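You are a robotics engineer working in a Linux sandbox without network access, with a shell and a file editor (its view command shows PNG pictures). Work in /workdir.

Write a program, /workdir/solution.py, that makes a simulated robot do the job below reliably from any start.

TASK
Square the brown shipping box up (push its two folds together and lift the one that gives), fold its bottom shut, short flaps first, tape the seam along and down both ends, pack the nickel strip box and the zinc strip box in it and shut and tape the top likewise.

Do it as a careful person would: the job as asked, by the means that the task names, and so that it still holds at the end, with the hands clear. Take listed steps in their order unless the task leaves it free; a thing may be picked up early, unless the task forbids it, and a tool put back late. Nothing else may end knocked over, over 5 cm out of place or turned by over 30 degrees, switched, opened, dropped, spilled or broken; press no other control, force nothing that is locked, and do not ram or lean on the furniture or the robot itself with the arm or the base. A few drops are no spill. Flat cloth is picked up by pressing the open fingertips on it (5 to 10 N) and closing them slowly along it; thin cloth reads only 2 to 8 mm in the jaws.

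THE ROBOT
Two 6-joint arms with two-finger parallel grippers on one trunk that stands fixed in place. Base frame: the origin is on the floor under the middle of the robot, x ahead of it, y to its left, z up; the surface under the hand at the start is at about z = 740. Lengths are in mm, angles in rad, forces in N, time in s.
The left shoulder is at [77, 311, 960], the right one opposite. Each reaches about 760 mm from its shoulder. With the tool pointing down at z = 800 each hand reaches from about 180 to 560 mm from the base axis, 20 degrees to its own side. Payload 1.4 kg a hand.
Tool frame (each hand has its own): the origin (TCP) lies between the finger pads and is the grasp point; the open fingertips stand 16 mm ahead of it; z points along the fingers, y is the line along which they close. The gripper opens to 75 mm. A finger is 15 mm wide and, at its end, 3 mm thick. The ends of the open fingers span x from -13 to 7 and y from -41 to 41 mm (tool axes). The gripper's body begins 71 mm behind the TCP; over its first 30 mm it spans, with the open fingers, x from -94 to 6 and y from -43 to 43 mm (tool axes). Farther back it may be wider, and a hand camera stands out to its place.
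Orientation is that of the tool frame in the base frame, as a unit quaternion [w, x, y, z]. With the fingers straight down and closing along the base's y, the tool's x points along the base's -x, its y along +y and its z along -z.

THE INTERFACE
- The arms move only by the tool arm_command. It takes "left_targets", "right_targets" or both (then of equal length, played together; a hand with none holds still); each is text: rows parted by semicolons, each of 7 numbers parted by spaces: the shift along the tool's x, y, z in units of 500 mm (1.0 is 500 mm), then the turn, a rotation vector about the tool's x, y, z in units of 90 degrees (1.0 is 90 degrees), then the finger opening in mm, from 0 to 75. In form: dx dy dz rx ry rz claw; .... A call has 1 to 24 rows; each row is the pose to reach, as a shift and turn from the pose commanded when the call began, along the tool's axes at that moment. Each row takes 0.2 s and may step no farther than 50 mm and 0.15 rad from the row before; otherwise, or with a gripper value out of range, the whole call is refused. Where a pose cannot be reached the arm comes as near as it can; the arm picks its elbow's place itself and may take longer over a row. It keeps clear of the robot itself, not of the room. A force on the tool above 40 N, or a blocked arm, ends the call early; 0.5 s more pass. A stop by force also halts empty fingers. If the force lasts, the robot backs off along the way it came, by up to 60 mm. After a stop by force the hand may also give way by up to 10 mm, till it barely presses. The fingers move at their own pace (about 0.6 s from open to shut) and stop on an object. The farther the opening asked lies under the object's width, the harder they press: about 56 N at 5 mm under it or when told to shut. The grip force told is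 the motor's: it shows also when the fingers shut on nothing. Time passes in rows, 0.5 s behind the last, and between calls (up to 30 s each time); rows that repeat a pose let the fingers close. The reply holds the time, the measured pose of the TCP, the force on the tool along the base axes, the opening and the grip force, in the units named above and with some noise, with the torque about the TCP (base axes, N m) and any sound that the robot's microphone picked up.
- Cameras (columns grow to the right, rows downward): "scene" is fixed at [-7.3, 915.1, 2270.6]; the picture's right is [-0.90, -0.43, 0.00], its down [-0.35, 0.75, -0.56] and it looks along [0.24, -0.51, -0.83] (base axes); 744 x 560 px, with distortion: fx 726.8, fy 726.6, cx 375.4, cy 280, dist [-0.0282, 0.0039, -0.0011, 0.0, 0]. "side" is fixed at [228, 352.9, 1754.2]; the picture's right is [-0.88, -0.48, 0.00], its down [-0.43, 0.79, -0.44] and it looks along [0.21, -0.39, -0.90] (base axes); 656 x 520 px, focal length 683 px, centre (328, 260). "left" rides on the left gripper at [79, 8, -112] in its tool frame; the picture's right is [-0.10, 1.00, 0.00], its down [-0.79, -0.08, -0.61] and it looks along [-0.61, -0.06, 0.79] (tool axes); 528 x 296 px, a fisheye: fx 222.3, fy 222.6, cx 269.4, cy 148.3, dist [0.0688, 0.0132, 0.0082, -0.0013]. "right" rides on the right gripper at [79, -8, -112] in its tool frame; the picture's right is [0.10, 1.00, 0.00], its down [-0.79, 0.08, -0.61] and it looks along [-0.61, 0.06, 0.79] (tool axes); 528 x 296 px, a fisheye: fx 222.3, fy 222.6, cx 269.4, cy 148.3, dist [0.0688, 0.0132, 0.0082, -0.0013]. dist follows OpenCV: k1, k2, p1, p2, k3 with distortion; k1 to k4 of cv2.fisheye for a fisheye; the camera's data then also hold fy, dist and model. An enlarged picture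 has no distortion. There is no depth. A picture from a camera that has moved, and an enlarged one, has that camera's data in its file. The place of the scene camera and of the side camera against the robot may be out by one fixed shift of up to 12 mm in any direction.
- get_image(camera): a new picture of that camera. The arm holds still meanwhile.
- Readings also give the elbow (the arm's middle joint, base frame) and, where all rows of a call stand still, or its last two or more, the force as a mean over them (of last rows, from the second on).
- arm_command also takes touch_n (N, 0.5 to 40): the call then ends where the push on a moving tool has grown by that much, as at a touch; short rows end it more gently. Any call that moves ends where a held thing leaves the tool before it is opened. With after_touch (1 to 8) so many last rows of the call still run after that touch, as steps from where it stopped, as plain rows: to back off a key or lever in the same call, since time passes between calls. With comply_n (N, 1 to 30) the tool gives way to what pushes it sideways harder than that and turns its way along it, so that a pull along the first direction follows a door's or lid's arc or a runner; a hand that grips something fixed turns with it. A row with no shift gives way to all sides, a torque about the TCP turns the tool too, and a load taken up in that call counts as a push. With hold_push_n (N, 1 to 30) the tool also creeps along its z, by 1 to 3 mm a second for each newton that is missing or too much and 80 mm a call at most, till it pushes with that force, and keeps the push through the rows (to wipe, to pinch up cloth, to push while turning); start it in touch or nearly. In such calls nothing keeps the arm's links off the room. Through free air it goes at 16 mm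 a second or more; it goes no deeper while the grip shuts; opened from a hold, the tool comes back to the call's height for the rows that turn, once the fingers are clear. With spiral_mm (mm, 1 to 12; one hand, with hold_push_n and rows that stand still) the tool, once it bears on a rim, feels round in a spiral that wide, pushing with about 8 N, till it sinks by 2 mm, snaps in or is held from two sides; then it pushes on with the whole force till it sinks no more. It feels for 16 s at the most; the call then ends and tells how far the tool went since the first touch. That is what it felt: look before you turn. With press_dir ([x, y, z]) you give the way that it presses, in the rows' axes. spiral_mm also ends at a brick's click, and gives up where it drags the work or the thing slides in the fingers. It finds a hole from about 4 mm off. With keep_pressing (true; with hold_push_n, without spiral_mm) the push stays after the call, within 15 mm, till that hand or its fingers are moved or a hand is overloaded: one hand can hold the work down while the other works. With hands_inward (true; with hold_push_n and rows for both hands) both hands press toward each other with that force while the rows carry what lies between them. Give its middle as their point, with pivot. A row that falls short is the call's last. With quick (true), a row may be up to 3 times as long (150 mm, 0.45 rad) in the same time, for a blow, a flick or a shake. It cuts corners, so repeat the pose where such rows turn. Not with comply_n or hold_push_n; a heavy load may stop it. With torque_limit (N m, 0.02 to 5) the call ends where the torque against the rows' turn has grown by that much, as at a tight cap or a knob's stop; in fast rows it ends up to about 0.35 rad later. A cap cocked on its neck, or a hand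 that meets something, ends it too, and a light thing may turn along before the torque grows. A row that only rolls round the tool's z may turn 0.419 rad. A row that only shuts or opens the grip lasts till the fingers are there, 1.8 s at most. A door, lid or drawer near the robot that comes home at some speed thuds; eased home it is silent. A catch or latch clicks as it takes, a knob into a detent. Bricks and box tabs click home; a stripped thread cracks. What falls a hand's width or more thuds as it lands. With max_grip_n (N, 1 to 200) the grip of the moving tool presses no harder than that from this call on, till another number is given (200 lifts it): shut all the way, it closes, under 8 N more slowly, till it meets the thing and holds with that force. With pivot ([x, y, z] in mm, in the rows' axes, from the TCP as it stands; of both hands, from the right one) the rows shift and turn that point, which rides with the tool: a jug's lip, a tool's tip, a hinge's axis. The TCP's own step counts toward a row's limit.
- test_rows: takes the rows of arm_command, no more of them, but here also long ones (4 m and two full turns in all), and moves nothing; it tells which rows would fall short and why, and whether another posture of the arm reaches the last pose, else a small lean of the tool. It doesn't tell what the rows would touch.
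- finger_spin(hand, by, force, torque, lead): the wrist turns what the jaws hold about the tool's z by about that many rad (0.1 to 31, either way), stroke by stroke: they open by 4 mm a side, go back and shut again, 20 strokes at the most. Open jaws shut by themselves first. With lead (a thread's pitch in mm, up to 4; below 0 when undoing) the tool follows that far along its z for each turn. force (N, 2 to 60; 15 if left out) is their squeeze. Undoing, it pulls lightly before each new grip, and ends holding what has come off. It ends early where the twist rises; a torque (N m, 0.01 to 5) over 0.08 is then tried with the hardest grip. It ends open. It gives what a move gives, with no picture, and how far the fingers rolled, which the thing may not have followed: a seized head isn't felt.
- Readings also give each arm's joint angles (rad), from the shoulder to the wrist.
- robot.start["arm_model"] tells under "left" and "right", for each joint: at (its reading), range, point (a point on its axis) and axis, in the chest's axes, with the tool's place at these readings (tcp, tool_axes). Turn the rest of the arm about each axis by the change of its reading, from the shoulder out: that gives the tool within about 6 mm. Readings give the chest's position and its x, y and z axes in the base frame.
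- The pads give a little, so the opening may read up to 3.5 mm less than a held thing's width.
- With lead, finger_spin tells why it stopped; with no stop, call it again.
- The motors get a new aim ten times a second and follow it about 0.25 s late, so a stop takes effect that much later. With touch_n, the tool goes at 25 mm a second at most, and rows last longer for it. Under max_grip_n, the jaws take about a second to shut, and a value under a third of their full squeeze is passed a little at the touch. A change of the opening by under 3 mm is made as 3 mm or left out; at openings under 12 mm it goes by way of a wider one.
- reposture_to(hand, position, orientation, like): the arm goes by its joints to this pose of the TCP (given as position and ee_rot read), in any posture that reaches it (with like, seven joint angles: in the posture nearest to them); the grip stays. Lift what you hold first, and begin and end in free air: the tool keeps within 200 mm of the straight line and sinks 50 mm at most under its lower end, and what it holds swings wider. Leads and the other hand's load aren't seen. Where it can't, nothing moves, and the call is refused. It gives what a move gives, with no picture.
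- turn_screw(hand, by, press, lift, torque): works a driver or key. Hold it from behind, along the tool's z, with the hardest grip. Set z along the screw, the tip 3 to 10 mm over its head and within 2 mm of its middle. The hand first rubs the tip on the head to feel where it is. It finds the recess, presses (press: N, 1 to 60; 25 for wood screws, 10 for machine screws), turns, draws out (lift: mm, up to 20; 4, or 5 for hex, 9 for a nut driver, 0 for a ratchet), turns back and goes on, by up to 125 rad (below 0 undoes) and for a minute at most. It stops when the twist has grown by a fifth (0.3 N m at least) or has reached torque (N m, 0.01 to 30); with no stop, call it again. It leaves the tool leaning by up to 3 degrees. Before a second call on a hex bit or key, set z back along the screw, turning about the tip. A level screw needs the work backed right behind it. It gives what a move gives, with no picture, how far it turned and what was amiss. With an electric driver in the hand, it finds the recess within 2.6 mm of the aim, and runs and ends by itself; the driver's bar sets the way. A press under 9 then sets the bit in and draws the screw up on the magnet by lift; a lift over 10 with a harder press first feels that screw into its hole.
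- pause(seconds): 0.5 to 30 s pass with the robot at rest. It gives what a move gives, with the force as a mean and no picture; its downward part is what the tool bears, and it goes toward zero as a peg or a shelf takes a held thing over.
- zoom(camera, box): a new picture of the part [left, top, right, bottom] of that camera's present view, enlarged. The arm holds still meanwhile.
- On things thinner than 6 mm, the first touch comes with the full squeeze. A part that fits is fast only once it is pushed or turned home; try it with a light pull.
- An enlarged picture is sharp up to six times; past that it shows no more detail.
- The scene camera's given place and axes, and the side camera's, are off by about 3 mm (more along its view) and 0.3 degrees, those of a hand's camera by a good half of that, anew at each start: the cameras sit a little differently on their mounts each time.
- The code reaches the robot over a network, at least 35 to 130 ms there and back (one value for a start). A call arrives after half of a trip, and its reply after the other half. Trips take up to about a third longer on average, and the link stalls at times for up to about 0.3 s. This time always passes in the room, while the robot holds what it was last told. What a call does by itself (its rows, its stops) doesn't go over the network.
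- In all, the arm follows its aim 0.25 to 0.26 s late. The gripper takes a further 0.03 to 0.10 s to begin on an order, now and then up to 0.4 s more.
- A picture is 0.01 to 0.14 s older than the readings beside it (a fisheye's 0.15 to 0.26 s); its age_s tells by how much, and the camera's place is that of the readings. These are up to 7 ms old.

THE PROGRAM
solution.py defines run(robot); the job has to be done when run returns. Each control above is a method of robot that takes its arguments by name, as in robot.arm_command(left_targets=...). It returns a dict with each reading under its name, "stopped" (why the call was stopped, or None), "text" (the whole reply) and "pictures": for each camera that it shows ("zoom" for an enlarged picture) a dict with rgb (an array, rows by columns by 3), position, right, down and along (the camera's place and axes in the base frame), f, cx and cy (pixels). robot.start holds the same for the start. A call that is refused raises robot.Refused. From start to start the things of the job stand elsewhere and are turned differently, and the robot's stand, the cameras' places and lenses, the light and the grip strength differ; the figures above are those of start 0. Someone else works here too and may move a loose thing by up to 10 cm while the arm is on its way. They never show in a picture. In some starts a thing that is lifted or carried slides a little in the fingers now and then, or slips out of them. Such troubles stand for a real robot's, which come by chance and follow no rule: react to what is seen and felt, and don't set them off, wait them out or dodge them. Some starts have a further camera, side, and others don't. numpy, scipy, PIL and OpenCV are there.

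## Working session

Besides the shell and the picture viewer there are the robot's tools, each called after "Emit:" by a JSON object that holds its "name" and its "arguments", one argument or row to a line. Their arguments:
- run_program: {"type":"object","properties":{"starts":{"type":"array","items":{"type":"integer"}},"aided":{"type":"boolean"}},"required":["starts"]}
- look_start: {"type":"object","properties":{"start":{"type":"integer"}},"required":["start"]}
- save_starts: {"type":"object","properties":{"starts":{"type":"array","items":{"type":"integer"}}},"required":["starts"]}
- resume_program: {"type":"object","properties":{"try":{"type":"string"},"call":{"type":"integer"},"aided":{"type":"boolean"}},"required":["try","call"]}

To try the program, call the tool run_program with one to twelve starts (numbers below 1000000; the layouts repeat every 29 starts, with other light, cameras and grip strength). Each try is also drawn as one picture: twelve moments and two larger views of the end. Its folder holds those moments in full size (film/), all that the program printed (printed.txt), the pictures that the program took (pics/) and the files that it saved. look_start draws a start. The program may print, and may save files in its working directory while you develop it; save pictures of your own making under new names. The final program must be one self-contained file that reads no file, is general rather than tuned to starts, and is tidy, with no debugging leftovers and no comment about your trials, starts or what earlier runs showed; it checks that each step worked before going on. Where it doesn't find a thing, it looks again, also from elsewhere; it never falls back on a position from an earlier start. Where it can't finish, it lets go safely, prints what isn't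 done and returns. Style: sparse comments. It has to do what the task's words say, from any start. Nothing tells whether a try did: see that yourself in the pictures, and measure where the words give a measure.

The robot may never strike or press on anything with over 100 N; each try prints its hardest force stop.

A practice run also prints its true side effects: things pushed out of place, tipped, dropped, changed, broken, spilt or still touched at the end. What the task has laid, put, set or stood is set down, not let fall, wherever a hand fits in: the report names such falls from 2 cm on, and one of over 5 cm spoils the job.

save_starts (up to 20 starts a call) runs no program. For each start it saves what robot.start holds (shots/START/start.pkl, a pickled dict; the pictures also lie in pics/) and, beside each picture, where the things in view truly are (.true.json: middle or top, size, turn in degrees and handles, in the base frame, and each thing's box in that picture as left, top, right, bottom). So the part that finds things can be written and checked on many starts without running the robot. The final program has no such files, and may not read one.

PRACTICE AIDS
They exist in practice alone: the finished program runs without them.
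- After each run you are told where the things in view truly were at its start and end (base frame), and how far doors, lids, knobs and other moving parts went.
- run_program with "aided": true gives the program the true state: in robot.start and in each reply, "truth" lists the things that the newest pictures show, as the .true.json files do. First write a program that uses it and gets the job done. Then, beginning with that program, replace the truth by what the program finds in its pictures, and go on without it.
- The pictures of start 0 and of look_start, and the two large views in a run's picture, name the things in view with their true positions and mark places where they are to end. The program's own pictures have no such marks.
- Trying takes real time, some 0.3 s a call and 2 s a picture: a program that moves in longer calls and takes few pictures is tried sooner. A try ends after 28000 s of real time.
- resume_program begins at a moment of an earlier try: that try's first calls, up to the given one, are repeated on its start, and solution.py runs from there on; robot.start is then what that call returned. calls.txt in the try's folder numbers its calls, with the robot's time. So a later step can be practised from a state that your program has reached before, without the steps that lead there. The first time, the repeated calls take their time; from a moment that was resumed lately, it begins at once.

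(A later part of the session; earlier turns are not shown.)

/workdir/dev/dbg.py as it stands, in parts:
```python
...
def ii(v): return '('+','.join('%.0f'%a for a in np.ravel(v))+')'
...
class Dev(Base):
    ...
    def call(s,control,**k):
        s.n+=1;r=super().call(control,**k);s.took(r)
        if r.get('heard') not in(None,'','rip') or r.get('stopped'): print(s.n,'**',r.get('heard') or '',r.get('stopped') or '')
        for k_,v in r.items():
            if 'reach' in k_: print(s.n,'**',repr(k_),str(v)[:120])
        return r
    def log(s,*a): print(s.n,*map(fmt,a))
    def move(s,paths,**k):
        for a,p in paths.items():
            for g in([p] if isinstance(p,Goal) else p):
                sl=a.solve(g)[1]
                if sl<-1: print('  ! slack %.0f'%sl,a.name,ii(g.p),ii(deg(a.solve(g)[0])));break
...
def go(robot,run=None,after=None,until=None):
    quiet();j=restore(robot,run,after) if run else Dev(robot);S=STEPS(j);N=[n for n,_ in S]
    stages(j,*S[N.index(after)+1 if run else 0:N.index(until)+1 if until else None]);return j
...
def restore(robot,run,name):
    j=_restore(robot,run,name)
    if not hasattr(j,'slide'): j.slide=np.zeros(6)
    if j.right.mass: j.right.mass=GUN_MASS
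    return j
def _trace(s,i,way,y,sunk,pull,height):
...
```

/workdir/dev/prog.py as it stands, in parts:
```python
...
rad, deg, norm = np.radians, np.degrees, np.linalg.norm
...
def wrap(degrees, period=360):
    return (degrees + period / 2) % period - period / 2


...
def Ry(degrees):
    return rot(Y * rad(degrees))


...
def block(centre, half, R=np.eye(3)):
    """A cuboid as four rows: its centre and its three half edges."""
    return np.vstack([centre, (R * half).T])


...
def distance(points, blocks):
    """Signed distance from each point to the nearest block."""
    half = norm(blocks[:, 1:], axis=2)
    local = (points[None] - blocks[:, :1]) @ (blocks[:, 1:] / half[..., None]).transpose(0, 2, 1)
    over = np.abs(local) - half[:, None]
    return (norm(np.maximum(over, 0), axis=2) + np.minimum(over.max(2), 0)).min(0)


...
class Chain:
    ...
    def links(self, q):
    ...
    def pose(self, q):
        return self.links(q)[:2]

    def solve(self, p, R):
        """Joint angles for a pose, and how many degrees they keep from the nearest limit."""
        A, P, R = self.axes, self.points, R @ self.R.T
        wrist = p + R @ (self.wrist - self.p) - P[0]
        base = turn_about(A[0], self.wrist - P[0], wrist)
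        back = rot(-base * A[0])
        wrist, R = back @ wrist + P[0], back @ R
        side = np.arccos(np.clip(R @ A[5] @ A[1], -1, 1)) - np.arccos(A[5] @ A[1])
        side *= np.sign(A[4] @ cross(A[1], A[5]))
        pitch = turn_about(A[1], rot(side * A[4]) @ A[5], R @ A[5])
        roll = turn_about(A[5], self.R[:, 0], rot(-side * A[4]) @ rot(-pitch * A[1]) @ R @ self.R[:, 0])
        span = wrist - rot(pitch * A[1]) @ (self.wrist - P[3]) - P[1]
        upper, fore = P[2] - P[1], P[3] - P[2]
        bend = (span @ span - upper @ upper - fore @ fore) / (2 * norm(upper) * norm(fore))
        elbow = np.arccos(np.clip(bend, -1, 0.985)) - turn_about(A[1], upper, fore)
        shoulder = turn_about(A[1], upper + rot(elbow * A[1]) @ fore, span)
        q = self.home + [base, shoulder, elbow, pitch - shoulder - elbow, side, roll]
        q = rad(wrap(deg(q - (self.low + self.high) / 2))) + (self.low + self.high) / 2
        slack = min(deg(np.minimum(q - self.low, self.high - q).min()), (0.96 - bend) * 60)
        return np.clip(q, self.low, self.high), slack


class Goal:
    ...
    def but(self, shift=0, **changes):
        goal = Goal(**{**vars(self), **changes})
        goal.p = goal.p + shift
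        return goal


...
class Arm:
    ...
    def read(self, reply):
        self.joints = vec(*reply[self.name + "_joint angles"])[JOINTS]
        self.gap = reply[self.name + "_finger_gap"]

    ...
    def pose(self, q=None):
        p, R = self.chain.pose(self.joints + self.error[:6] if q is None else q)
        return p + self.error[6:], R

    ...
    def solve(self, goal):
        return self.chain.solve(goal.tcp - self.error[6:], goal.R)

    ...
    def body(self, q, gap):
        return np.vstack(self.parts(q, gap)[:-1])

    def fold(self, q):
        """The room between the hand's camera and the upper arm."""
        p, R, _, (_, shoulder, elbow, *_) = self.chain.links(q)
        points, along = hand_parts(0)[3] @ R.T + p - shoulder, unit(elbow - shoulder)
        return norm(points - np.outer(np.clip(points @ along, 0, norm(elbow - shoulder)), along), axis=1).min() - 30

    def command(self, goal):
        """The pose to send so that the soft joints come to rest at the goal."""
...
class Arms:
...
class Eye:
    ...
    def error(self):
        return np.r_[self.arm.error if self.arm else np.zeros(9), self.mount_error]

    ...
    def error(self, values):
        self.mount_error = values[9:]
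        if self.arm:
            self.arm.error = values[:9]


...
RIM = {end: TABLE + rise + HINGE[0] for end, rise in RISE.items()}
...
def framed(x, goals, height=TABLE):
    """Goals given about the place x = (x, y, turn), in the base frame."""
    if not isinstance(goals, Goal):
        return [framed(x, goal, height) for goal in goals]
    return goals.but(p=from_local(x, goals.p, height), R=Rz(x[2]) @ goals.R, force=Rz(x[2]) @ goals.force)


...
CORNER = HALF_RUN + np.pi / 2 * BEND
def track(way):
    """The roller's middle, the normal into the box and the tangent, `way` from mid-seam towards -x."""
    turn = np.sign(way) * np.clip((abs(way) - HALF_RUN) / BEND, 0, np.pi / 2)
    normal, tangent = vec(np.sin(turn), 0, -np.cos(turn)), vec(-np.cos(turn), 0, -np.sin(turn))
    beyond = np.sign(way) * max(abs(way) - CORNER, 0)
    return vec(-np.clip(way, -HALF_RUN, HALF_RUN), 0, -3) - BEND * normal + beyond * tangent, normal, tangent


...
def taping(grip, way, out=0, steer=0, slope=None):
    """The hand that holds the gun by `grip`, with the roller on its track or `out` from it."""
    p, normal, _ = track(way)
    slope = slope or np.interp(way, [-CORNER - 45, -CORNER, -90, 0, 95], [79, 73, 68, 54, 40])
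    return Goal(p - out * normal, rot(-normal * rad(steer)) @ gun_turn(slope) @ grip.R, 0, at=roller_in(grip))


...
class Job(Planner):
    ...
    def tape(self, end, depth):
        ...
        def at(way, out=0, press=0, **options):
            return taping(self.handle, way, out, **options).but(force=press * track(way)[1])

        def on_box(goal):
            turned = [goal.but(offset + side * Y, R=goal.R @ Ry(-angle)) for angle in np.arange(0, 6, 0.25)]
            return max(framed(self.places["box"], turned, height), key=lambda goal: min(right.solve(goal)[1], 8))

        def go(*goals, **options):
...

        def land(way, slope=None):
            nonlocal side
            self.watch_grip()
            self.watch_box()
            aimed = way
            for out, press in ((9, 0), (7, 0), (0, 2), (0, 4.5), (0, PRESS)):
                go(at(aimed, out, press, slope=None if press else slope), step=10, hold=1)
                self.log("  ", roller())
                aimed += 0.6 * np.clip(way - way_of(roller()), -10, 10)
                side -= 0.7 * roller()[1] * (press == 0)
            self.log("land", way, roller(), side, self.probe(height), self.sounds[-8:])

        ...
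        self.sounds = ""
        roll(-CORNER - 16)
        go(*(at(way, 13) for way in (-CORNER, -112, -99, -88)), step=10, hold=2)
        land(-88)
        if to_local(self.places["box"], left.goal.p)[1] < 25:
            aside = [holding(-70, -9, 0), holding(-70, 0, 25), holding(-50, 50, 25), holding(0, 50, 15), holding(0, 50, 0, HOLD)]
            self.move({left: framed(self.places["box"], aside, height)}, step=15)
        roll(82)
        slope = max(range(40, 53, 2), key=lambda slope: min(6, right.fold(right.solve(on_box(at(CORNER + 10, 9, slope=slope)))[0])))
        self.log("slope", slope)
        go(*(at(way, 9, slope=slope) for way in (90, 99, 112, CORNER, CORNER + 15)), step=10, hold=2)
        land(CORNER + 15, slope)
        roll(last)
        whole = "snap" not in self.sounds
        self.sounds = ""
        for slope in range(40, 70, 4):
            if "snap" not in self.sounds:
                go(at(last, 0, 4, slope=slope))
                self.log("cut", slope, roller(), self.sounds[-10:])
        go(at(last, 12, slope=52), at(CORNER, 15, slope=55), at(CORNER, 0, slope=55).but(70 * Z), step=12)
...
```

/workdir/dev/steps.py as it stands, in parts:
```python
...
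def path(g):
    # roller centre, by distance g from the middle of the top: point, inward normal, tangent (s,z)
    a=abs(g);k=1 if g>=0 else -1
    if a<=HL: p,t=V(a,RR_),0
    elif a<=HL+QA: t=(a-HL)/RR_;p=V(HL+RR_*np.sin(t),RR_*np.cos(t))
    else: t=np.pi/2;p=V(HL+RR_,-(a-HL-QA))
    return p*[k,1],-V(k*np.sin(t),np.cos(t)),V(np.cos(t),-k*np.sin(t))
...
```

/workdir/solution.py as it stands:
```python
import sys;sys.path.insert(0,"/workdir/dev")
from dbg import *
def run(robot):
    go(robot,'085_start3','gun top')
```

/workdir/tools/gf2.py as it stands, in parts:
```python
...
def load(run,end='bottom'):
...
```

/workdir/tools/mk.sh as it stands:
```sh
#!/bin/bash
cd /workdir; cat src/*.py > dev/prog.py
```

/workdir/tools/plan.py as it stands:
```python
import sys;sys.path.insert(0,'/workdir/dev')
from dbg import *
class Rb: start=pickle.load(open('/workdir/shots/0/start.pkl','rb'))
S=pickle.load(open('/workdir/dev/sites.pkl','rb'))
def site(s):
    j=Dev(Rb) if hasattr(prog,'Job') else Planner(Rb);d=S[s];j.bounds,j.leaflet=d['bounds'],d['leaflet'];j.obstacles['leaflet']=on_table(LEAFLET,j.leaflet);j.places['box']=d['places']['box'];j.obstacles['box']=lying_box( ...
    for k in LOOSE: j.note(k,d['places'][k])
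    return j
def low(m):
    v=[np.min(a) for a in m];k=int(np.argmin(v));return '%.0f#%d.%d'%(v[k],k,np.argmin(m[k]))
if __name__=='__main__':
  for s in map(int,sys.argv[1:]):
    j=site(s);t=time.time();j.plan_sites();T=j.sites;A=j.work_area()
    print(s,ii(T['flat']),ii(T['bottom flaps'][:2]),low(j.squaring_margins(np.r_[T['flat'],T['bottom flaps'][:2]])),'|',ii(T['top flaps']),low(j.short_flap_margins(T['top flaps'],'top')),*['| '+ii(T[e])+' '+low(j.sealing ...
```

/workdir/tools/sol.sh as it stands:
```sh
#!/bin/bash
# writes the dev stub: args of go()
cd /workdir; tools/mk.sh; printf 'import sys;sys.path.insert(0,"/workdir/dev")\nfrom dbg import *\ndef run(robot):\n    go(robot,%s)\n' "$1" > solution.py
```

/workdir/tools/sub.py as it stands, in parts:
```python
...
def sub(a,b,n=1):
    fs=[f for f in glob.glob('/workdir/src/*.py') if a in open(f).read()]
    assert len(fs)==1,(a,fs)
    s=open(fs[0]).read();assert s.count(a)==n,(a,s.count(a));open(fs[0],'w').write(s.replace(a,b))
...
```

```bash
cd /workdir && tail -22 runs/088_start3/calls.txt | cut -c1-330; ls /tmp/t.py && cat /tmp/t.py; python3 - <<'E'
import pickle
d=pickle.load(open('/workdir/runs/087_start3/tr.pkl','rb'))
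print(type(d),len(d)); 
print(d[:2] if isinstance(d,list) else list(d.items())[:2])
E
```

```text
714 1220.9 s get_image
715 1222.4 s arm_command
716 1225.2 s arm_command
717 1225.3 s get_image
718 1225.6 s get_image
719 1226.7 s arm_command
720 1227.6 s arm_command
721 1228.4 s arm_command
722 1229.1 s arm_command
723 1229.9 s arm_command
724 1230.7 s arm_command
725 1231.7 s arm_command
726 1232.6 s arm_command
727 1233.4 s arm_command
728 1234.1 s arm_command
729 1234.2 s get_image
730 1234.5 s get_image
731 1235.5 s arm_command
732 1236.4 s arm_command
733 1237.3 s arm_command
734 1238.1 s arm_command
735 1238.8 s arm_command
/tmp/t.py
import sys;sys.path.insert(0,'/workdir/tools')
from plan import *
print([(s,ii(S[s]['leaflet'])) for s in range(29) if S[s]['leaflet'][0]<612])
j=site(19);print(j.leaflet,j.bounds)
f=lambda x:j.sealing_margins(x,'top')
for o in [(380,y,t,l,34) for y,t,l in((-250,-10,25),(-200,0,25),(-100,15,20),(0,20,10),(60,25,5),(60,35,10))]:
    x=optimum([o],(-15,20,6,6,-3),f);x=optimum([x],(-10,15,4,4,-2),f);m=f(x);print(ii(x),'%.0f'%worst(m),[ii(a) for a in m])
<class 'tuple'> 2Traceback (most recent call last):
  File "<stdin>", line 4, in <module>
AttributeError: 'tuple' object has no attribute 'items'
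```

```bash
cd /workdir && cat tools/plan.py; cat > /tmp/t.py <<'E'
import sys;sys.path.insert(0,'/workdir/dev')
from dbg import *
j=pickle.load(open('/workdir/runs/088_start3/ck_fail.pkl','rb'))
J=Dev.__new__(Dev);J.__dict__=j
R=J.right;x=J.places['box'];print(x,J.sites['top'])
new=np.array([block((20, 0, 868), (152, 490, 40)), block((0, 0, 1200), (55, 55, 310))])
print(J.obstacles['shelf'])
for slope in (40,42,44):
  for way in (CORNER+15,CORNER+38):
    for press in (0,2,4.5,7.5):
        g=framed(x,taping(J.handle,way,0,slope=slope).but(force=press*track(way)[1]),RIM['top'])
        R.lead=np.zeros(6);R.q=R.solve(g)[0]
        p,Rr=R.command(g);qc=R.chain.solve(p,Rr)[0];q=R.solve(g)[0]
        sh=lambda q:distance(R.body(q,22),new).min()
        print(slope,'%.0f'%way,press,'q',ii(deg(q)),'qc',ii(deg(qc)),'fold %.0f %.0f'%(R.fold(q),R.fold(qc)),'shelf %.0f %.0f'%(sh(q),sh(qc)),ii(R.pose(qc)[0]-R.pose(q)[0]))
E
python3 /tmp/t.py
```

```text
import sys;sys.path.insert(0,'/workdir/dev')
from dbg import *
class Rb: start=pickle.load(open('/workdir/shots/0/start.pkl','rb'))
S=pickle.load(open('/workdir/dev/sites.pkl','rb'))
def site(s):
    j=Dev(Rb) if hasattr(prog,'Job') else Planner(Rb);d=S[s];j.bounds,j.leaflet=d['bounds'],d['leaflet'];j.obstacles['leaflet']=on_table(LEAFLET,j.leaflet);j.places['box']=d['places']['box'];j.obstacles['box']=lying_box(j.places['box'])
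    for k in LOOSE: j.note(k,d['places'][k])
    return j
def low(m):
    v=[np.min(a) for a in m];k=int(np.argmin(v));return '%.0f#%d.%d'%(v[k],k,np.argmin(m[k]))
if __name__=='__main__':
  for s in map(int,sys.argv[1:]):
    j=site(s);t=time.time();j.plan_sites();T=j.sites;A=j.work_area()
    print(s,ii(T['flat']),ii(T['bottom flaps'][:2]),low(j.squaring_margins(np.r_[T['flat'],T['bottom flaps'][:2]])),'|',ii(T['top flaps']),low(j.short_flap_margins(T['top flaps'],'top')),*['| '+ii(T[e])+' '+low(j.sealing_margins(T[e],e)) for e in RIM],'|',ii([distance(corners(j.obstacles[k]),A).min() for k in STRIPS]),'%.0fs'%(time.time()-t))
[ 442.68 -178.49    0.86] [ 439.35 -180.08    0.1    22.11   37.89]
[array([[ 20.,   0., 868.],
       [140.,   0.,   0.],
       [  0., 480.,   0.],
       [  0.,   0.,  28.]]), array([[   0.,    0., 1200.],
       [  45.,    0.,    0.],
       [   0.,   45.,    0.],
       [   0.,    0.,  310.]])]
40 141 0 q (-22,-14,157,52,15,21) qc (-21,-14,156,54,11,21) fold 5 4 shelf 20 32 (4,0,16)
40 141 2 q (-22,-14,157,52,15,21) qc (-21,-14,156,51,9,20) fold 5 3 shelf 20 37 (10,-2,17)
40 141 4.5 q (-22,-14,157,52,15,21) qc (-22,-15,155,48,8,18) fold 5 2 shelf 20 44 (17,-5,19)
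40 141 7.5 q (-22,-14,157,52,15,21) qc (-22,-15,154,44,6,16) fold 5 0 shelf 20 53 (25,-9,23)
40 164 0 q (-22,-8,160,43,15,21) qc (-21,-8,159,45,11,21) fold 5 4 shelf 2 11 (4,0,15)
40 164 2 q (-22,-8,160,43,15,21) qc (-21,-8,159,42,9,20) fold 5 3 shelf 2 17 (11,-2,17)
40 164 4.5 q (-22,-8,160,43,15,21) qc (-22,-9,158,39,8,18) fold 5 2 shelf 2 28 (18,-5,19)
40 164 7.5 q (-22,-8,160,43,15,21) qc (-22,-9,157,35,6,16) fold 5 0 shelf 2 30 (27,-9,22)
42 141 0 q (-21,-14,156,52,15,26) qc (-20,-15,155,53,11,25) fold 11 10 shelf 26 38 (4,1,16)
42 141 2 q (-21,-14,156,52,15,26) qc (-20,-15,154,51,10,24) fold 11 8 shelf 26 44 (10,-2,18)
42 141 4.5 q (-21,-14,156,52,15,26) qc (-21,-15,154,47,9,22) fold 11 6 shelf 26 51 (16,-5,20)
42 141 7.5 q (-21,-14,156,52,15,26) qc (-21,-15,153,43,7,20) fold 11 5 shelf 26 60 (24,-8,23)
42 164 0 q (-21,-9,159,43,15,26) qc (-20,-9,158,45,11,25) fold 8 6 shelf 9 18 (4,1,16)
42 164 2 q (-21,-9,159,43,15,26) qc (-20,-9,157,42,10,24) fold 8 5 shelf 9 24 (10,-2,17)
42 164 4.5 q (-21,-9,159,43,15,26) qc (-21,-10,157,39,9,22) fold 8 3 shelf 9 35 (18,-5,19)
42 164 7.5 q (-21,-9,159,43,15,26) qc (-21,-10,156,35,7,20) fold 8 2 shelf 9 38 (26,-9,22)
44 141 0 q (-20,-14,154,52,16,29) qc (-19,-15,153,53,12,29) fold 18 17 shelf 32 44 (4,1,16)
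44 141 2 q (-20,-14,154,52,16,29) qc (-20,-15,153,50,11,28) fold 18 15 shelf 32 51 (9,-2,18)
44 141 4.5 q (-20,-14,154,52,16,29) qc (-20,-15,152,47,9,26) fold 18 13 shelf 32 58 (16,-4,20)
44 141 7.5 q (-20,-14,154,52,16,29) qc (-20,-16,151,43,8,24) fold 18 11 shelf 32 67 (24,-8,24)
44 164 0 q (-20,-9,157,43,16,29) qc (-19,-10,157,45,12,29) fold 13 11 shelf 16 25 (4,1,16)
44 164 2 q (-20,-9,157,43,16,29) qc (-20,-10,156,42,11,28) fold 13 9 shelf 16 31 (10,-2,17)
44 164 4.5 q (-20,-9,157,43,16,29) qc (-20,-10,155,39,9,26) fold 13 7 shelf 16 42 (17,-5,20)
44 164 7.5 q (-20,-9,157,43,16,29) qc (-20,-11,154,34,8,24) fold 13 6 shelf 16 45 (26,-9,23)
```

```bash
cd /workdir && cat >> /tmp/t.py <<'E'
print()
def cmd(g):
    R.lead=np.zeros(6);R.q=R.solve(g)[0]
    p,Rr=R.command(g);return R.chain.solve(p,Rr)
for x in (J.places['box'],vec(452,-166,1)):
 for way in (CORNER+15,CORNER+38):
  for name,Rm in (('0',np.eye(3)),('x+4',Rx(4)),('x-4',Rx(-4)),('z+4',Rz(4)),('z-4',Rz(-4)),('y+2',Ry(2))):
    g=taping(J.handle,way,0,slope=40).but(force=7.5*track(way)[1]);g=framed(x,g.but(R=Rm@g.R),RIM['top'])
    qc,sl=cmd(g);q=R.solve(g)[0]
    print(ii(x),'%.0f'%way,name,ii(deg(qc)),'slack %.0f fold %.0f shelf %.0f %.0f'%(sl,R.fold(qc),distance(R.body(q,22),new).min(),distance(R.body(qc,22),new).min()))
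E
python3 /tmp/t.py | tail -24
```

```text
(443,-178,1) 141 0 (-22,-15,154,44,6,16) slack 4 fold 0 shelf 20 53
(443,-178,1) 141 x+4 (-26,-0,151,60,3,-7) slack 1 fold -3 shelf 16 33
(443,-178,1) 141 x-4 (-17,-27,157,31,12,35) slack 10 fold 16 shelf 23 59
(443,-178,1) 141 z+4 (-24,-3,148,59,7,-3) slack 5 fold -5 shelf 22 51
(443,-178,1) 141 z-4 (-19,-31,162,24,9,43) slack 7 fold 13 shelf 18 54
(443,-178,1) 141 y+2 (-21,-15,153,43,7,20) slack 5 fold 5 shelf 26 60
(443,-178,1) 164 0 (-22,-9,157,35,6,16) slack 4 fold 0 shelf 2 30
(443,-178,1) 164 x+4 (-26,6,153,52,3,-7) slack 1 fold -2 shelf 0 11
(443,-178,1) 164 x-4 (-17,-22,161,22,12,35) slack 10 fold 12 shelf 9 36
(443,-178,1) 164 z+4 (-24,2,150,51,7,-3) slack 5 fold -6 shelf 8 29
(443,-178,1) 164 z-4 (-19,-25,166,14,9,43) slack 7 fold 11 shelf 2 32
(443,-178,1) 164 y+2 (-21,-10,156,35,7,20) slack 5 fold 2 shelf 9 38
(452,-166,1) 141 0 (-16,-23,158,23,9,40) slack 7 fold 16 shelf 26 57
(452,-166,1) 141 x+4 (-20,-10,154,39,2,18) slack 0 fold 1 shelf 21 46
(452,-166,1) 141 x-4 (-11,-31,160,14,17,53) slack 15 fold 37 shelf 29 63
(452,-166,1) 141 z+4 (-18,-9,150,44,6,14) slack 4 fold 5 shelf 30 56
(452,-166,1) 141 z-4 (-12,-37,167,2,16,66) slack 8 fold 38 shelf 22 59
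(452,-166,1) 141 y+2 (-15,-22,156,24,10,42) slack 8 fold 22 shelf 32 64
(452,-166,1) 164 0 (-16,-16,161,14,9,40) slack 7 fold 11 shelf 10 35
(452,-166,1) 164 x+4 (-20,-3,156,30,2,18) slack 0 fold -1 shelf 9 27
(452,-166,1) 164 x-4 (-11,-26,164,5,17,53) slack 11 fold 30 shelf 13 42
(452,-166,1) 164 z+4 (-18,-4,152,36,6,14) slack 4 fold 3 shelf 17 34
(452,-166,1) 164 z-4 (-12,-29,170,-10,16,66) slack 5 fold 32 shelf 4 37
(452,-166,1) 164 y+2 (-15,-16,160,15,10,42) slack 8 fold 16 shelf 16 43
```

```bash
cd /workdir && cat tools/sub.py tools/l.sh tools/from.sh && mkdir -p old/c11 && cp src/* old/c11/ && python3 - <<'E'
import sys;sys.path.insert(0,'/workdir/tools')
from sub import *
sub('''    def solve(self, p, R):
        """Joint angles for a pose, and how many degrees they keep from the nearest limit."""''','''    def solve(self, p, R, offsets=0):
        """Joint angles for a pose, and how many degrees they keep from the nearest limit."""''')
sub('''        q = rad(wrap(deg(q - (self.low + self.high) / 2))) + (self.low + self.high) / 2
        slack = min(deg(np.minimum(q - self.low, self.high - q).min()), (0.96 - bend) * 60)
        return np.clip(q, self.low, self.high), slack''','''        low, high = self.low + offsets, self.high + offsets
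        q = rad(wrap(deg(q - (low + high) / 2))) + (low + high) / 2
        slack = min(deg(np.minimum(q - low, high - q).min()), (0.96 - bend) * 60)
        return np.clip(q, low, high), slack''')
sub("return self.chain.solve(goal.tcp - self.error[6:], goal.R)","return self.chain.solve(goal.tcp - self.error[6:], goal.R, self.error[:6])")
sub("p, R, _, (_, shoulder, elbow, *_) = self.chain.links(q)","p, R, _, (_, shoulder, elbow, *_) = self.chain.links(q - self.error[:6])")
sub('''        def on_box(goal):
            turned = [goal.but(offset + side * Y, R=goal.R @ Ry(-angle)) for angle in np.arange(0, 6, 0.25)]
            return max(framed(self.places["box"], turned, height), key=lambda goal: min(right.solve(goal)[1], 8))
''','''        def freedom(goal):
            q, slack = right.solve(goal)
            return min(2 * slack, right.fold(q), 16)

        def on_box(goal):
            turned = [goal.but(offset + side * Y, R=goal.R @ Ry(-angle)) for angle in np.arange(0, 7, 0.25)]
            return max(framed(self.places["box"], turned, height), key=freedom)
''')
sub('''        slope = max(range(40, 53, 2), key=lambda slope: min(6, right.fold(right.solve(on_box(at(CORNER + 10, 9, slope=slope)))[0])))
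        self.log("slope", slope)
        go(*(at(way, 9, slope=slope) for way in (90, 99, 112, CORNER, CORNER + 15)), step=10, hold=2)
        land(CORNER + 15, slope)''','''        go(*(at(way, 9) for way in (90, 99, 112, CORNER, CORNER + 15)), step=10, hold=2)
        land(CORNER + 15)''')
sub("def land(way, slope=None):","def land(way):")
sub("go(at(aimed, out, press, slope=None if press else slope), step=10, hold=1)","go(at(aimed, out, press), step=10)")
E
grep -n "solve(" src/*.py | grep -v linalg | cut -c1-150 | head -30
cat > /tmp/t2.py <<'E'
import sys;sys.path.insert(0,'/workdir/dev')
from dbg import *
J=Dev.__new__(Dev);J.__dict__=pickle.load(open('/workdir/runs/088_start3/ck_fail.pkl','rb'))
R=J.right;x=J.places['box'];print(deg(R.error[:6]))
def freedom(goal):
    q, slack = R.solve(goal)
    return min(2 * slack, R.fold(q), 16)
for way,out,press in ((-CORNER-38,0,7),(-CORNER,13,0),(-88,0,7),(0,0,7),(60,0,7),(82,0,7),(90,9,0),(99,9,0),(112,9,0),(CORNER,9,0),(CORNER+15,9,0),(CORNER+15,0,7.5),(CORNER+38,0,7.5)):
    g=taping(J.handle,way,out).but(force=press*track(way)[1])
    T=framed(x,[g.but(R=g.R@Ry(-a)) for a in np.arange(0,7,.25)],RIM['top']);k=int(np.argmax([freedom(t) for t in T]));g=T[k]
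    R.lead=np.zeros(6);q=R.q=R.solve(g)[0];p,Rr=R.command(g);qc=R.chain.solve(p,Rr)[0]
    print('%.0f'%way,k/4,ii(deg(q)),'%.0f %.0f'%(freedom(g),R.fold(qc+R.error[:6])))
E
tools/mk.sh; python3 /tmp/t2.py
```

```text
import glob
def sub(a,b,n=1):
    fs=[f for f in glob.glob('/workdir/src/*.py') if a in open(f).read()]
    assert len(fs)==1,(a,fs)
    s=open(fs[0]).read();assert s.count(a)==n,(a,s.count(a));open(fs[0],'w').write(s.replace(a,b))
def redef(name,text):
    import re
    for f in glob.glob('/workdir/src/*.py'):
        s=open(f).read();m=re.search(r'^( *)def %s\(.*?(?=\n+\1(?:def |@)|\n\n\n\S|\n*\Z)'%name,s,re.S|re.M)
        if m:
            open(f,'w').write(s[:m.start()]+text.strip('\n')+s[m.end():]);return
    assert 0,name
#!/bin/bash
# logs of the last run (all starts): [grep pattern] [max lines per start] [skip]
cd /workdir; n=${RUN:-$(ls -d runs/*/ | sort -V | tail -1 | sed 's#runs/##; s/_.*//')}
for d in $(ls -d runs/${n}_* | sort -V); do echo "== $d"; grep -E "${1:-.}" $d/log.txt | tail -n +${3:-1} | sed 's/\.0\b//g; s/-0\b/0/g' | cut -c1-${W:-200} | head -${2:-40}; done
#!/bin/bash
# logs of the last run from a checkpoint on: checkpoint [exclude pattern] [max]
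cd /workdir; n=${RUN:-$(ls -d runs/*/ | sort -V | tail -1 | sed 's#runs/##; s/_.*//')}
for d in $(ls -d runs/${n}_* | sort -V); do echo "== $d"; (if grep -q "CHECKPOINT $1" $d/log.txt; then sed -n "/CHECKPOINT $1/,\$p" $d/log.txt; else tail -${TAIL:-12} $d/log.txt; fi) | grep -vE "${2:-^[0-9]+ (confirm|gun|zinc|nickel) }" | sed 's/\.0\b//g; s/-0\b/0/g' | cut -c1-${W:-170} | head -${3:-70}; done
src/b_arm.py:32:    def solve(self, p, R, offsets=0):
src/b_arm.py:117:    def solve(self, goal):
src/b_arm.py:118:        return self.chain.solve(goal.tcp - self.error[6:], goal.R, self.error[:6])
src/b_arm.py:137:        q = self.solve(goal)[0]
src/b_arm.py:279:        return max((goal.but(R=rot(axis * rad(a)) @ goal.R) for a in range(31)), key=lambda g: min(arm.solve(g)[1], 3))
src/b_arm.py:289:            return [[]] + [[q] for q, slack in (arm.solve(g.but(s)) for s in shifts) if slack > -12]
src/b_arm.py:297:        end, home = arm.solve(goal)[0], arm.solve(self.home(arm))[0]
src/c_see.py:27:            p, _, axes, points = arm.chain.links(arm.chain.solve(vec(300, 300 * arm.side, 800), DOWN)[0])
src/e_look.py:43:            views += [self.look_from(arm, goal) for goal in goals if arm.solve(goal)[1] > 0]
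src/h_job.py:407:            q, slack = right.solve(goal)
src/h_job.py:448:                right.q = right.solve(right.goal)[0]
[-0.31  0.01  0.17 -1.71 -0.87 -0.92]
-164 0.25 (-5,57,48,75,23,76) 16 194
-126 0.0 (-5,53,49,75,22,75) 16 180
-88 0.0 (-6,34,79,61,21,73) 16 173
0 0.0 (-9,5,123,39,19,65) 16 142
60 0.0 (-14,-12,143,41,16,51) 16 83
82 0.0 (-16,-17,148,47,15,41) 16 56
90 0.0 (-18,-19,148,53,15,37) 16 40
99 0.0 (-19,-20,150,57,14,31) 16 30
112 0.25 (-21,-21,152,63,15,23) 16 15
126 1.75 (-21,-26,158,54,16,30) 16 13
141 2.25 (-20,-25,162,46,16,34) 16 12
141 1.5 (-20,-21,160,45,15,34) 16 6
164 2.25 (-19,-19,165,31,16,40) 16 8
```

```bash
cd /workdir && tools/sol.sh "'085_start3','gun top'"
```

```text
(no output)
```

Emit:
{"name": "resume_program", "arguments": {
  "try": "085_start3",
  "call": 613,
  "aided": true
}}

```text
start 3: the program ran to its end; ended at 1278 s after 138 calls; force stops 0; side effects: none; picture: runs/089_start3/film.png
truly, at the start (base frame, mm): brown shipping box middle [379.0, -132.0, 742.0], turned -3.0 degrees; nickel strip box middle [305.0, 58.0, 758.0], turned -115.0 degrees; brown shipping box inside top [377.0, -171.0, 813.0], turned -3.0 degrees; zinc strip box middle [501.0, 96.0, 758.0], turned 38.0 degrees; brown shipping box left bottom flap middle [345.0, -207.0, 748.0], turned to 0.0 degrees (shut 90.0, open 0.0); brown shipping box left wall middle [349.0, -130.0, 748.0], turned to 2.0 degrees (shut 90.0, open 0.0); brown shipping box front bottom flap middle [375.0, -213.0, 742.0], turned to 0.0 degrees (shut 90.0, open 0.0); brown shipping box left top flap middle [353.0, -53.0, 748.0], turned to 0.0 degrees (shut 90.0, open 0.0); brown shipping box front top flap middle [383.0, -50.0, 742.0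], turned to 0.0 degrees (shut 90.0, open 0.0); brown shipping box back wall middle [518.0, -139.0, 751.0], turned to 178.0 degrees (shut 90.0, open 0.0); brown shipping box back bottom flap middle [514.0, -220.0, 751.0], turned to 0.0 degrees (shut 90.0, open 0.0); brown shipping box back top flap middle [523.0, -57.0, 751.0], turned to 0.0 degrees (shut 90.0, open 0.0); brown shipping box right top flap middle [552.0, -63.0, 744.0], turned to -0.0 degrees (shut 90.0, open 0.0); box leaflet middle [733.0, -82.0, 873.0], turned -90.0 degrees; red tape gun middle [496.0, -489.0, 769.0], turned -3.0 degrees
truly, at the end (base frame, mm): brown shipping box middle [439.0, -106.0, 787.0], turned 1.0 degrees; zinc strip box middle [418.0, -176.0, 764.0], turned -89.0 degrees; brown shipping box left top flap middle [373.0, -179.0, 829.0], turned to 90.0 degrees (shut 90.0, open 0.0); brown shipping box back top flap middle [440.0, -214.0, 833.0], turned to 90.1 degrees (shut 90.0, open 0.0); brown shipping box left wall middle [338.0, -179.0, 787.0], turned to 89.9 degrees (shut 90.0, open 0.0); brown shipping box back wall middle [440.0, -250.0, 787.0], turned to 90.1 degrees (shut 90.0, open 0.0); brown shipping box front top flap middle [439.0, -142.0, 833.0], turned to 90.3 degrees (shut 90.0, open 0.0); brown shipping box right top flap middle [506.0, -177.0, 829.0], turned to 90.0 degrees (shut 90.0, open 0.0); red tape gun middle [513.0, -499.0, 769.0], turned -3.0 degrees
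truly, parts that move: brown shipping box left bottom flap turns from 90 (shut) to 0 (open) degrees: 0 at the start, 0 to 0 on the way, 0 at the end; brown shipping box left wall turns from 90 (shut) to 0 (open) degrees: 2 at the start, 2 to 89.9 on the way, 89.9 at the end; brown shipping box front bottom flap turns from 90 (shut) to 0 (open) degrees: 0 at the start, 0 to 0 on the way, 0 at the end; brown shipping box left top flap turns from 90 (shut) to 0 (open) degrees: 0 at the start, 0 to 90 on the way, 90 at the end; brown shipping box front top flap turns from 90 (shut) to 0 (open) degrees: 0 at the start, 0 to 90.3 on the way, 90.3 at the end; brown shipping box back wall turns from 90 (shut) to 0 (open) degrees: 178 at the start, 90.1 to 178 on the way, 90.1 at the end; brown shipping box back bottom flap turns from 90 (shut) to 0 (open) degrees: 0 at the start, 0 to 90 on the way, 90 at the end; brown shipping box back top flap turns from 90 (shut) to 0 (open) degrees: 0 at the start, 0 to 90.3 on the way, 90.1 at the end
```

```bash
cd /workdir && tools/l.sh . 40 20
```

```text
== runs/089_start3
698 19/-1 22/-2 25/-1 29/-1 32/-1 35/-1 P10/0.7 true(-41,3,13) err(-3,-4,-1) raw(-3,-4,-1) box(-2,1,0) seen 0.9 (6.1,-4.3,0.7,0.5)
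706 39/-1 43/-1 48/-1 51/0 56/0 59/0 P11/0 true(-66,3,13) err(-4,-3,-2) raw(-4,-3,-2) box(-2,0,0) seen 1 (5.4,-4.1,0.7,0.5)
718    (-126.7,2.3,-18.4)
719    (-121,0.5,-15.4)
720    (-110.7,-2.4,-15.9)
721    (-109.1,-2.8,-15.7)
722 ** 'right hand out of reach, approached as far as the arm can' row 2 (row 2: the arm would meet the robot's body; short by 4 mm and 0.087 rad)
722    (-108.8,-2.8,-15.5)
722 land 140.7 (-108.8,-2.8,-15.5) -1.82 true(-117,2,-20) err(3,-4,2) raw(3,-4,2) box(-3,1,0) seen 0.9 (4.5,-3.9,0.8,0.2) ipriprip
730 138/-3 141/-2 145/-2 149/-2 151/-2 154/-2 P14/1.4 true(-116,2,-37) err(2,-4,1) raw(2,-4,1) box(-3,1,0) seen 0.9 (5.7,-3.6,1.3,0.2)
734 ** snap, rip 
736 ** snap, rip 
736 cut 40 (-115.8,0.5,-37.1) snap, rip
737 whole False
CHECKPOINT tape top 738
740 ** snap 
743 down (6.8,-3.1,8) (0.4,0.3,0)
CHECKPOINT lay top 746
749 gun (514.7,-501.5,-2.6) 0.97 200
CHECKPOINT home 749
CHECKPOINT park 751
```

```bash
cd /workdir && python3 - <<'E'
import sys;sys.path.insert(0,'/workdir/tools')
from sub import *
sub("return min(2 * slack, right.fold(q), 16)","return min(3.5 * slack, right.fold(q), 28)")
s=open('dev/dbg.py').read()
s=s.replace("""            if 'reach' in k_: print(s.n,'**',repr(k_),str(v)[:120])
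        return r
""","""            if 'reach' in k_:
                a=s.left if k_.startswith('left') else s.right;Q=[a.chain.solve(p,R)[0]+a.error[:6] for p,R,_ in s.rows.get(a,[])[-4:]]
                print(s.n,'** reach',a.name,str(v)[:100],[(ii(deg(q)),int(a.fold(q)),int(distance(a.body(q,22),np.array(s.obstacles['shelf'])).min())) for q in Q[-2:]])
        return r
    def send(s,rows):
        s.rows=rows;super().send(rows);s.rows={}
""")
s=s.replace("    if not hasattr(j,'slide'): j.slide=np.zeros(6)\n","    if not hasattr(j,'slide'): j.slide=np.zeros(6)\n    j.obstacles['shelf']=Arms(type('R',(),{'start':pickle.load(open('/workdir/shots/0/start.pkl','rb'))})).obstacles['shelf']\n")
open('dev/dbg.py','w').write(s)
E
tools/sol.sh "'085_start3','gun top'"
```

```text
(no output)
```

Emit:
{"name": "resume_program", "arguments": {
  "try": "085_start3",
  "call": 613,
  "aided": true
}}

```text
start 3: the program ran to its end; ended at 1277 s after 137 calls; force stops 0; side effects: none; picture: runs/090_start3/film.png
truly, at the start (base frame, mm): brown shipping box middle [379.0, -132.0, 742.0], turned -3.0 degrees; nickel strip box middle [305.0, 58.0, 758.0], turned -115.0 degrees; brown shipping box inside top [377.0, -171.0, 813.0], turned -3.0 degrees; zinc strip box middle [501.0, 96.0, 758.0], turned 38.0 degrees; brown shipping box left bottom flap middle [345.0, -207.0, 748.0], turned to 0.0 degrees (shut 90.0, open 0.0); brown shipping box left wall middle [349.0, -130.0, 748.0], turned to 2.0 degrees (shut 90.0, open 0.0); brown shipping box front bottom flap middle [375.0, -213.0, 742.0], turned to 0.0 degrees (shut 90.0, open 0.0); brown shipping box left top flap middle [353.0, -53.0, 748.0], turned to 0.0 degrees (shut 90.0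, open 0.0); brown shipping box front top flap middle [383.0, -50.0, 742.0], turned to 0.0 degrees (shut 90.0, open 0.0); brown shipping box back wall middle [518.0, -139.0, 751.0], turned to 178.0 degrees (shut 90.0, open 0.0); brown shipping box back bottom flap middle [514.0, -220.0, 751.0], turned to 0.0 degrees (shut 90.0, open 0.0); brown shipping box back top flap middle [523.0, -57.0, 751.0], turned to 0.0 degrees (shut 90.0, open 0.0); brown shipping box right top flap middle [552.0, -63.0, 744.0], turned to -0.0 degrees (shut 90.0, open 0.0); box leaflet middle [733.0, -82.0, 873.0], turned -90.0 degrees; red tape gun middle [496.0, -489.0, 769.0], turned -3.0 degrees
truly, at the end (base frame, mm): brown shipping box middle [439.0, -106.0, 787.0], turned 1.0 degrees; zinc strip box middle [418.0, -176.0, 764.0], turned -89.0 degrees; brown shipping box left top flap middle [374.0, -179.0, 829.0], turned to 89.8 degrees (shut 90.0, open 0.0); brown shipping box back top flap middle [440.0, -214.0, 833.0], turned to 90.0 degrees (shut 90.0, open 0.0); brown shipping box left wall middle [338.0, -179.0, 787.0], turned to 89.9 degrees (shut 90.0, open 0.0); brown shipping box back wall middle [441.0, -250.0, 787.0], turned to 90.1 degrees (shut 90.0, open 0.0); brown shipping box front top flap middle [439.0, -142.0, 833.0], turned to 90.1 degrees (shut 90.0, open 0.0); brown shipping box right top flap middle [506.0, -177.0, 829.0], turned to 89.8 degrees (shut 90.0, open 0.0); red tape gun middle [511.0, -499.0, 769.0], turned -2.0 degrees
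truly, parts that move: brown shipping box left bottom flap turns from 90 (shut) to 0 (open) degrees: 0 at the start, 0 to 0 on the way, 0 at the end; brown shipping box left wall turns from 90 (shut) to 0 (open) degrees: 2 at the start, 2 to 89.9 on the way, 89.9 at the end; brown shipping box front bottom flap turns from 90 (shut) to 0 (open) degrees: 0 at the start, 0 to 0 on the way, 0 at the end; brown shipping box left top flap turns from 90 (shut) to 0 (open) degrees: 0 at the start, 0 to 90 on the way, 89.8 at the end; brown shipping box front top flap turns from 90 (shut) to 0 (open) degrees: 0 at the start, 0 to 90.1 on the way, 90.1 at the end; brown shipping box back wall turns from 90 (shut) to 0 (open) degrees: 178 at the start, 90.1 to 178 on the way, 90.1 at the end; brown shipping box back bottom flap turns from 90 (shut) to 0 (open) degrees: 0 at the start, 0 to 90 on the way, 90 at the end; brown shipping box back top flap turns from 90 (shut) to 0 (open) degrees: 0 at the start, 0 to 90.3 on the way, 90 at the end
```

```bash
cd /workdir && tools/l.sh . 40 22
```

```text
== runs/090_start3
713    (-124.7,1.1,-16.3)
714    (-123.7,0.9,-18.3)
715    (-112.3,-1.6,-14.8)
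716    (-109.1,-2.8,-16.3)
717    (-108.2,-3.1,-16.2)
717 land 140.7 (-108.2,-3.1,-16.2) 0.68 true(-115,8,-21) err(-3,-11,1) raw(-2,-6,6) box(-3,1,0) seen 0.9 (5.1,-2,0.1,0.5) ipriprip
725 139/-3 142/-2 146/-2 150/-1 155/-1 157/0 P15/1.1 true(-117,12,-41) err(-1,-12,2) raw(1,-6,6) box(-3,0,0) seen 0.9 (4.3,-1.2,0.4,-1.1)
730 ** snap, rip 
733 ** snap, rip 
734 cut 40 (-116.2,0.4,-38) 
735 cut 44 (-117.3,1.7,-38.6) 
736 ** snap 
736 cut 48 (-115.5,1.2,-38.3) snap
737 whole False
CHECKPOINT tape top 738
742 down (7.7,-7.8,11.1) (1.6,0.1,0)
CHECKPOINT lay top 745
748 gun (513,-500.9,-1) 0.98 203
CHECKPOINT home 748
CHECKPOINT park 750
```

```bash
cd /workdir && ls runs/090_start3/film runs/090_start3/pics | head -60; tools/l.sh . 22 1
```

```text
runs/090_start3/film:
00_1136s.png
01_1149s.png
02_1159s.png
03_1169s.png
04_1183s.png
05_1194s.png
06_1199s.png
07_1212s.png
08_1217s.png
09_1236s.png
10_1241s.png
11_1277s.png

runs/090_start3/pics:
673_scene.json
673_scene.png
675_right.json
675_right.png
676_scene.json
676_scene.png
687_right.json
687_right.png
688_scene.json
688_scene.png
695_right.json
695_right.png
696_scene.json
696_scene.png
699_right.json
699_right.png
700_scene.json
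700_scene.png
712_right.json
712_right.png
713_scene.json
713_scene.png
720_right.json
720_right.png
721_scene.json
721_scene.png
728_right.json
728_right.png
729_scene.json
729_scene.png
736_right.json
736_right.png
737_scene.json
737_scene.png
744_right.json
744_right.png
745_scene.json
745_scene.png
752_right.json
752_right.png
753_scene.json
753_scene.png
760_right.json
760_right.png
761_scene.json
== runs/090_start3
620    (131.4,0.4,-26.4)
621    (125.5,1.8,-36.3)
622    (109.9,-1.1,-45.3)
623    (108.3,0.7,-44.2)
624    (106.1,0.9,-43.8)
624 land -163.6 (106.1,0.9,-43.8) -1.51 true(113,5,-46) err(-7,-4,3) raw(-3,1,5) box(-1,2,0) seen 1 (3.9,-1.3,0.4,0.5) snaprip
628 ** snap, rip 
632 -167/1 -168/2 -167/3 -167/3 -165/2 -165/1 P1/2.7 true(114,6,-43) err(-9,-4,3) raw(-5,1,6) box(-2,2,0) seen 1 (4.6,-1.6,0.1,0.5)
644    (89.2,-1.1,21.8)
645    (89.3,0.3,22.1)
646    (86.4,1.5,18.6)
647    (86,1.1,17.9)
648    (83.1,-3.4,12.6)
648 land -88 (83.1,-3.4,12.6) -5.8 true(79,4,14) err(-5,-8,-1) raw(-2,-2,2) box(-2,2,0) seen 1 (4.6,-1.7,0.3,0.4) ipriprip
657 -83/-3 -74/-1 -73/-1 -72/0 -71/0 -71/-1 P4/1.2 true(65,8,13) err(-7,-8,-1) raw(-4,-3,3) box(-2,1,0) seen 1 (5.1,-2.5,0.9,0.5)
665 -68/0 -64/0 -58/1 -53/0 -49/-1 -46/-1 P5/0.8 true(39,9,14) err(-7,-9,-3) raw(-4,-4,2) box(-2,1,0) seen 0.9 (4.7,-2.2,0.7,0.6)
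673 -43/0 -39/-1 -35/-1 -32/-1 -27/0 -22/-1 P7/0.5 true(14,8,13) err(-7,-9,-2) raw(-4,-4,3) box(-2,1,0) seen 0.9 (4.6,-1.7,0.8,0.5)
681 -17/-1 -13/-1 -9/-1 -5/-1 -3/-1 0/-1 P8/0.7 true(-6,9,13) err(-8,-9,-3) raw(-6,-4,2) box(-3,1,1) seen 1 (4.9,-1.6,0.5,0.5)
689 4/0 8/-1 14/0 17/0 20/-1 22/-2 P9/0.7 true(-29,8,13) err(-7,-9,-3) raw(-5,-3,2) box(-2,1,1) seen 0.9 (4.5,-1.3,0.4,0.4)
697 26/-1 30/0 34/0 38/-1 43/-1 48/0 P11/0.2 true(-54,9,13) err(-7,-9,-3) raw(-5,-4,2) box(-2,0,0) seen 0.9 (5.6,-2,0.4,0.6)
705 51/0 55/-1 59/-2 63/-1 65/0 69/0 P12/0.5 true(-73,9,14) err(-8,-10,-4) raw(-7,-4,0) box(-2,0,0) seen 1 (5.8,-2.3,0.2,0.6)
713    (-124.7,1.1,-16.3)
```

View /workdir/runs/090_start3/film.png

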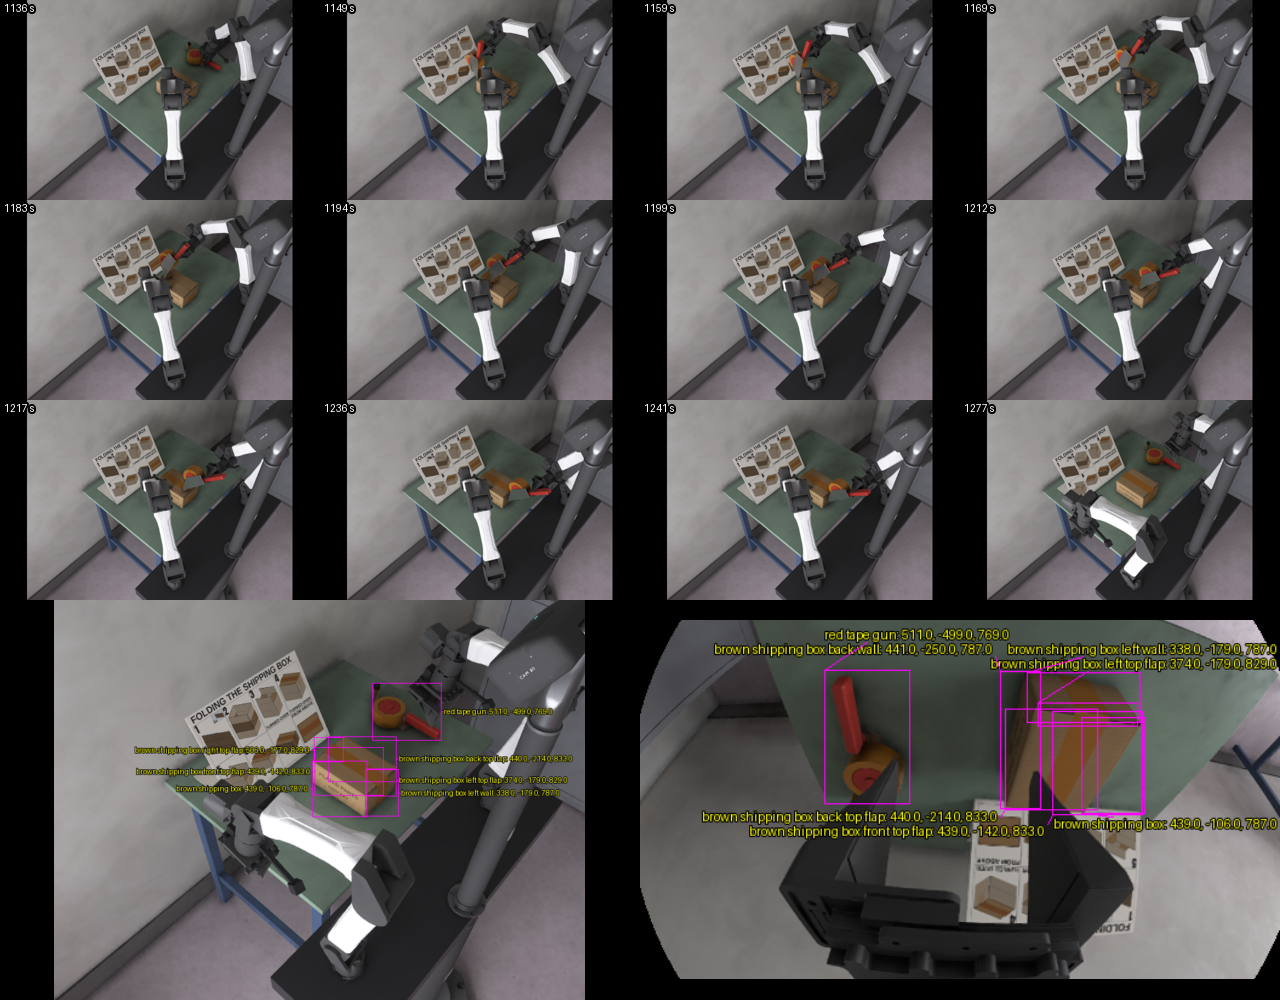

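```bash
cd /workdir && ls -t view pics | head -40; ls runs/*/pics/*zoom* 2>/dev/null | head; cat runs/090_start3/printed.txt | head
```

```text
view:
a.png
b.png
cal1.pkl
cal22.pkl
cal26.pkl
c.png

pics:
runs/003_start6/pics/001_zoom.json
runs/003_start6/pics/001_zoom.png
runs/003_start6/pics/002_zoom.json
runs/003_start6/pics/002_zoom.png
runs/003_start6/pics/003_zoom.json
runs/003_start6/pics/003_zoom.png
runs/003_start6/pics/004_zoom.json
runs/003_start6/pics/004_zoom.png
runs/003_start6/pics/005_zoom.json
runs/003_start6/pics/005_zoom.png
```

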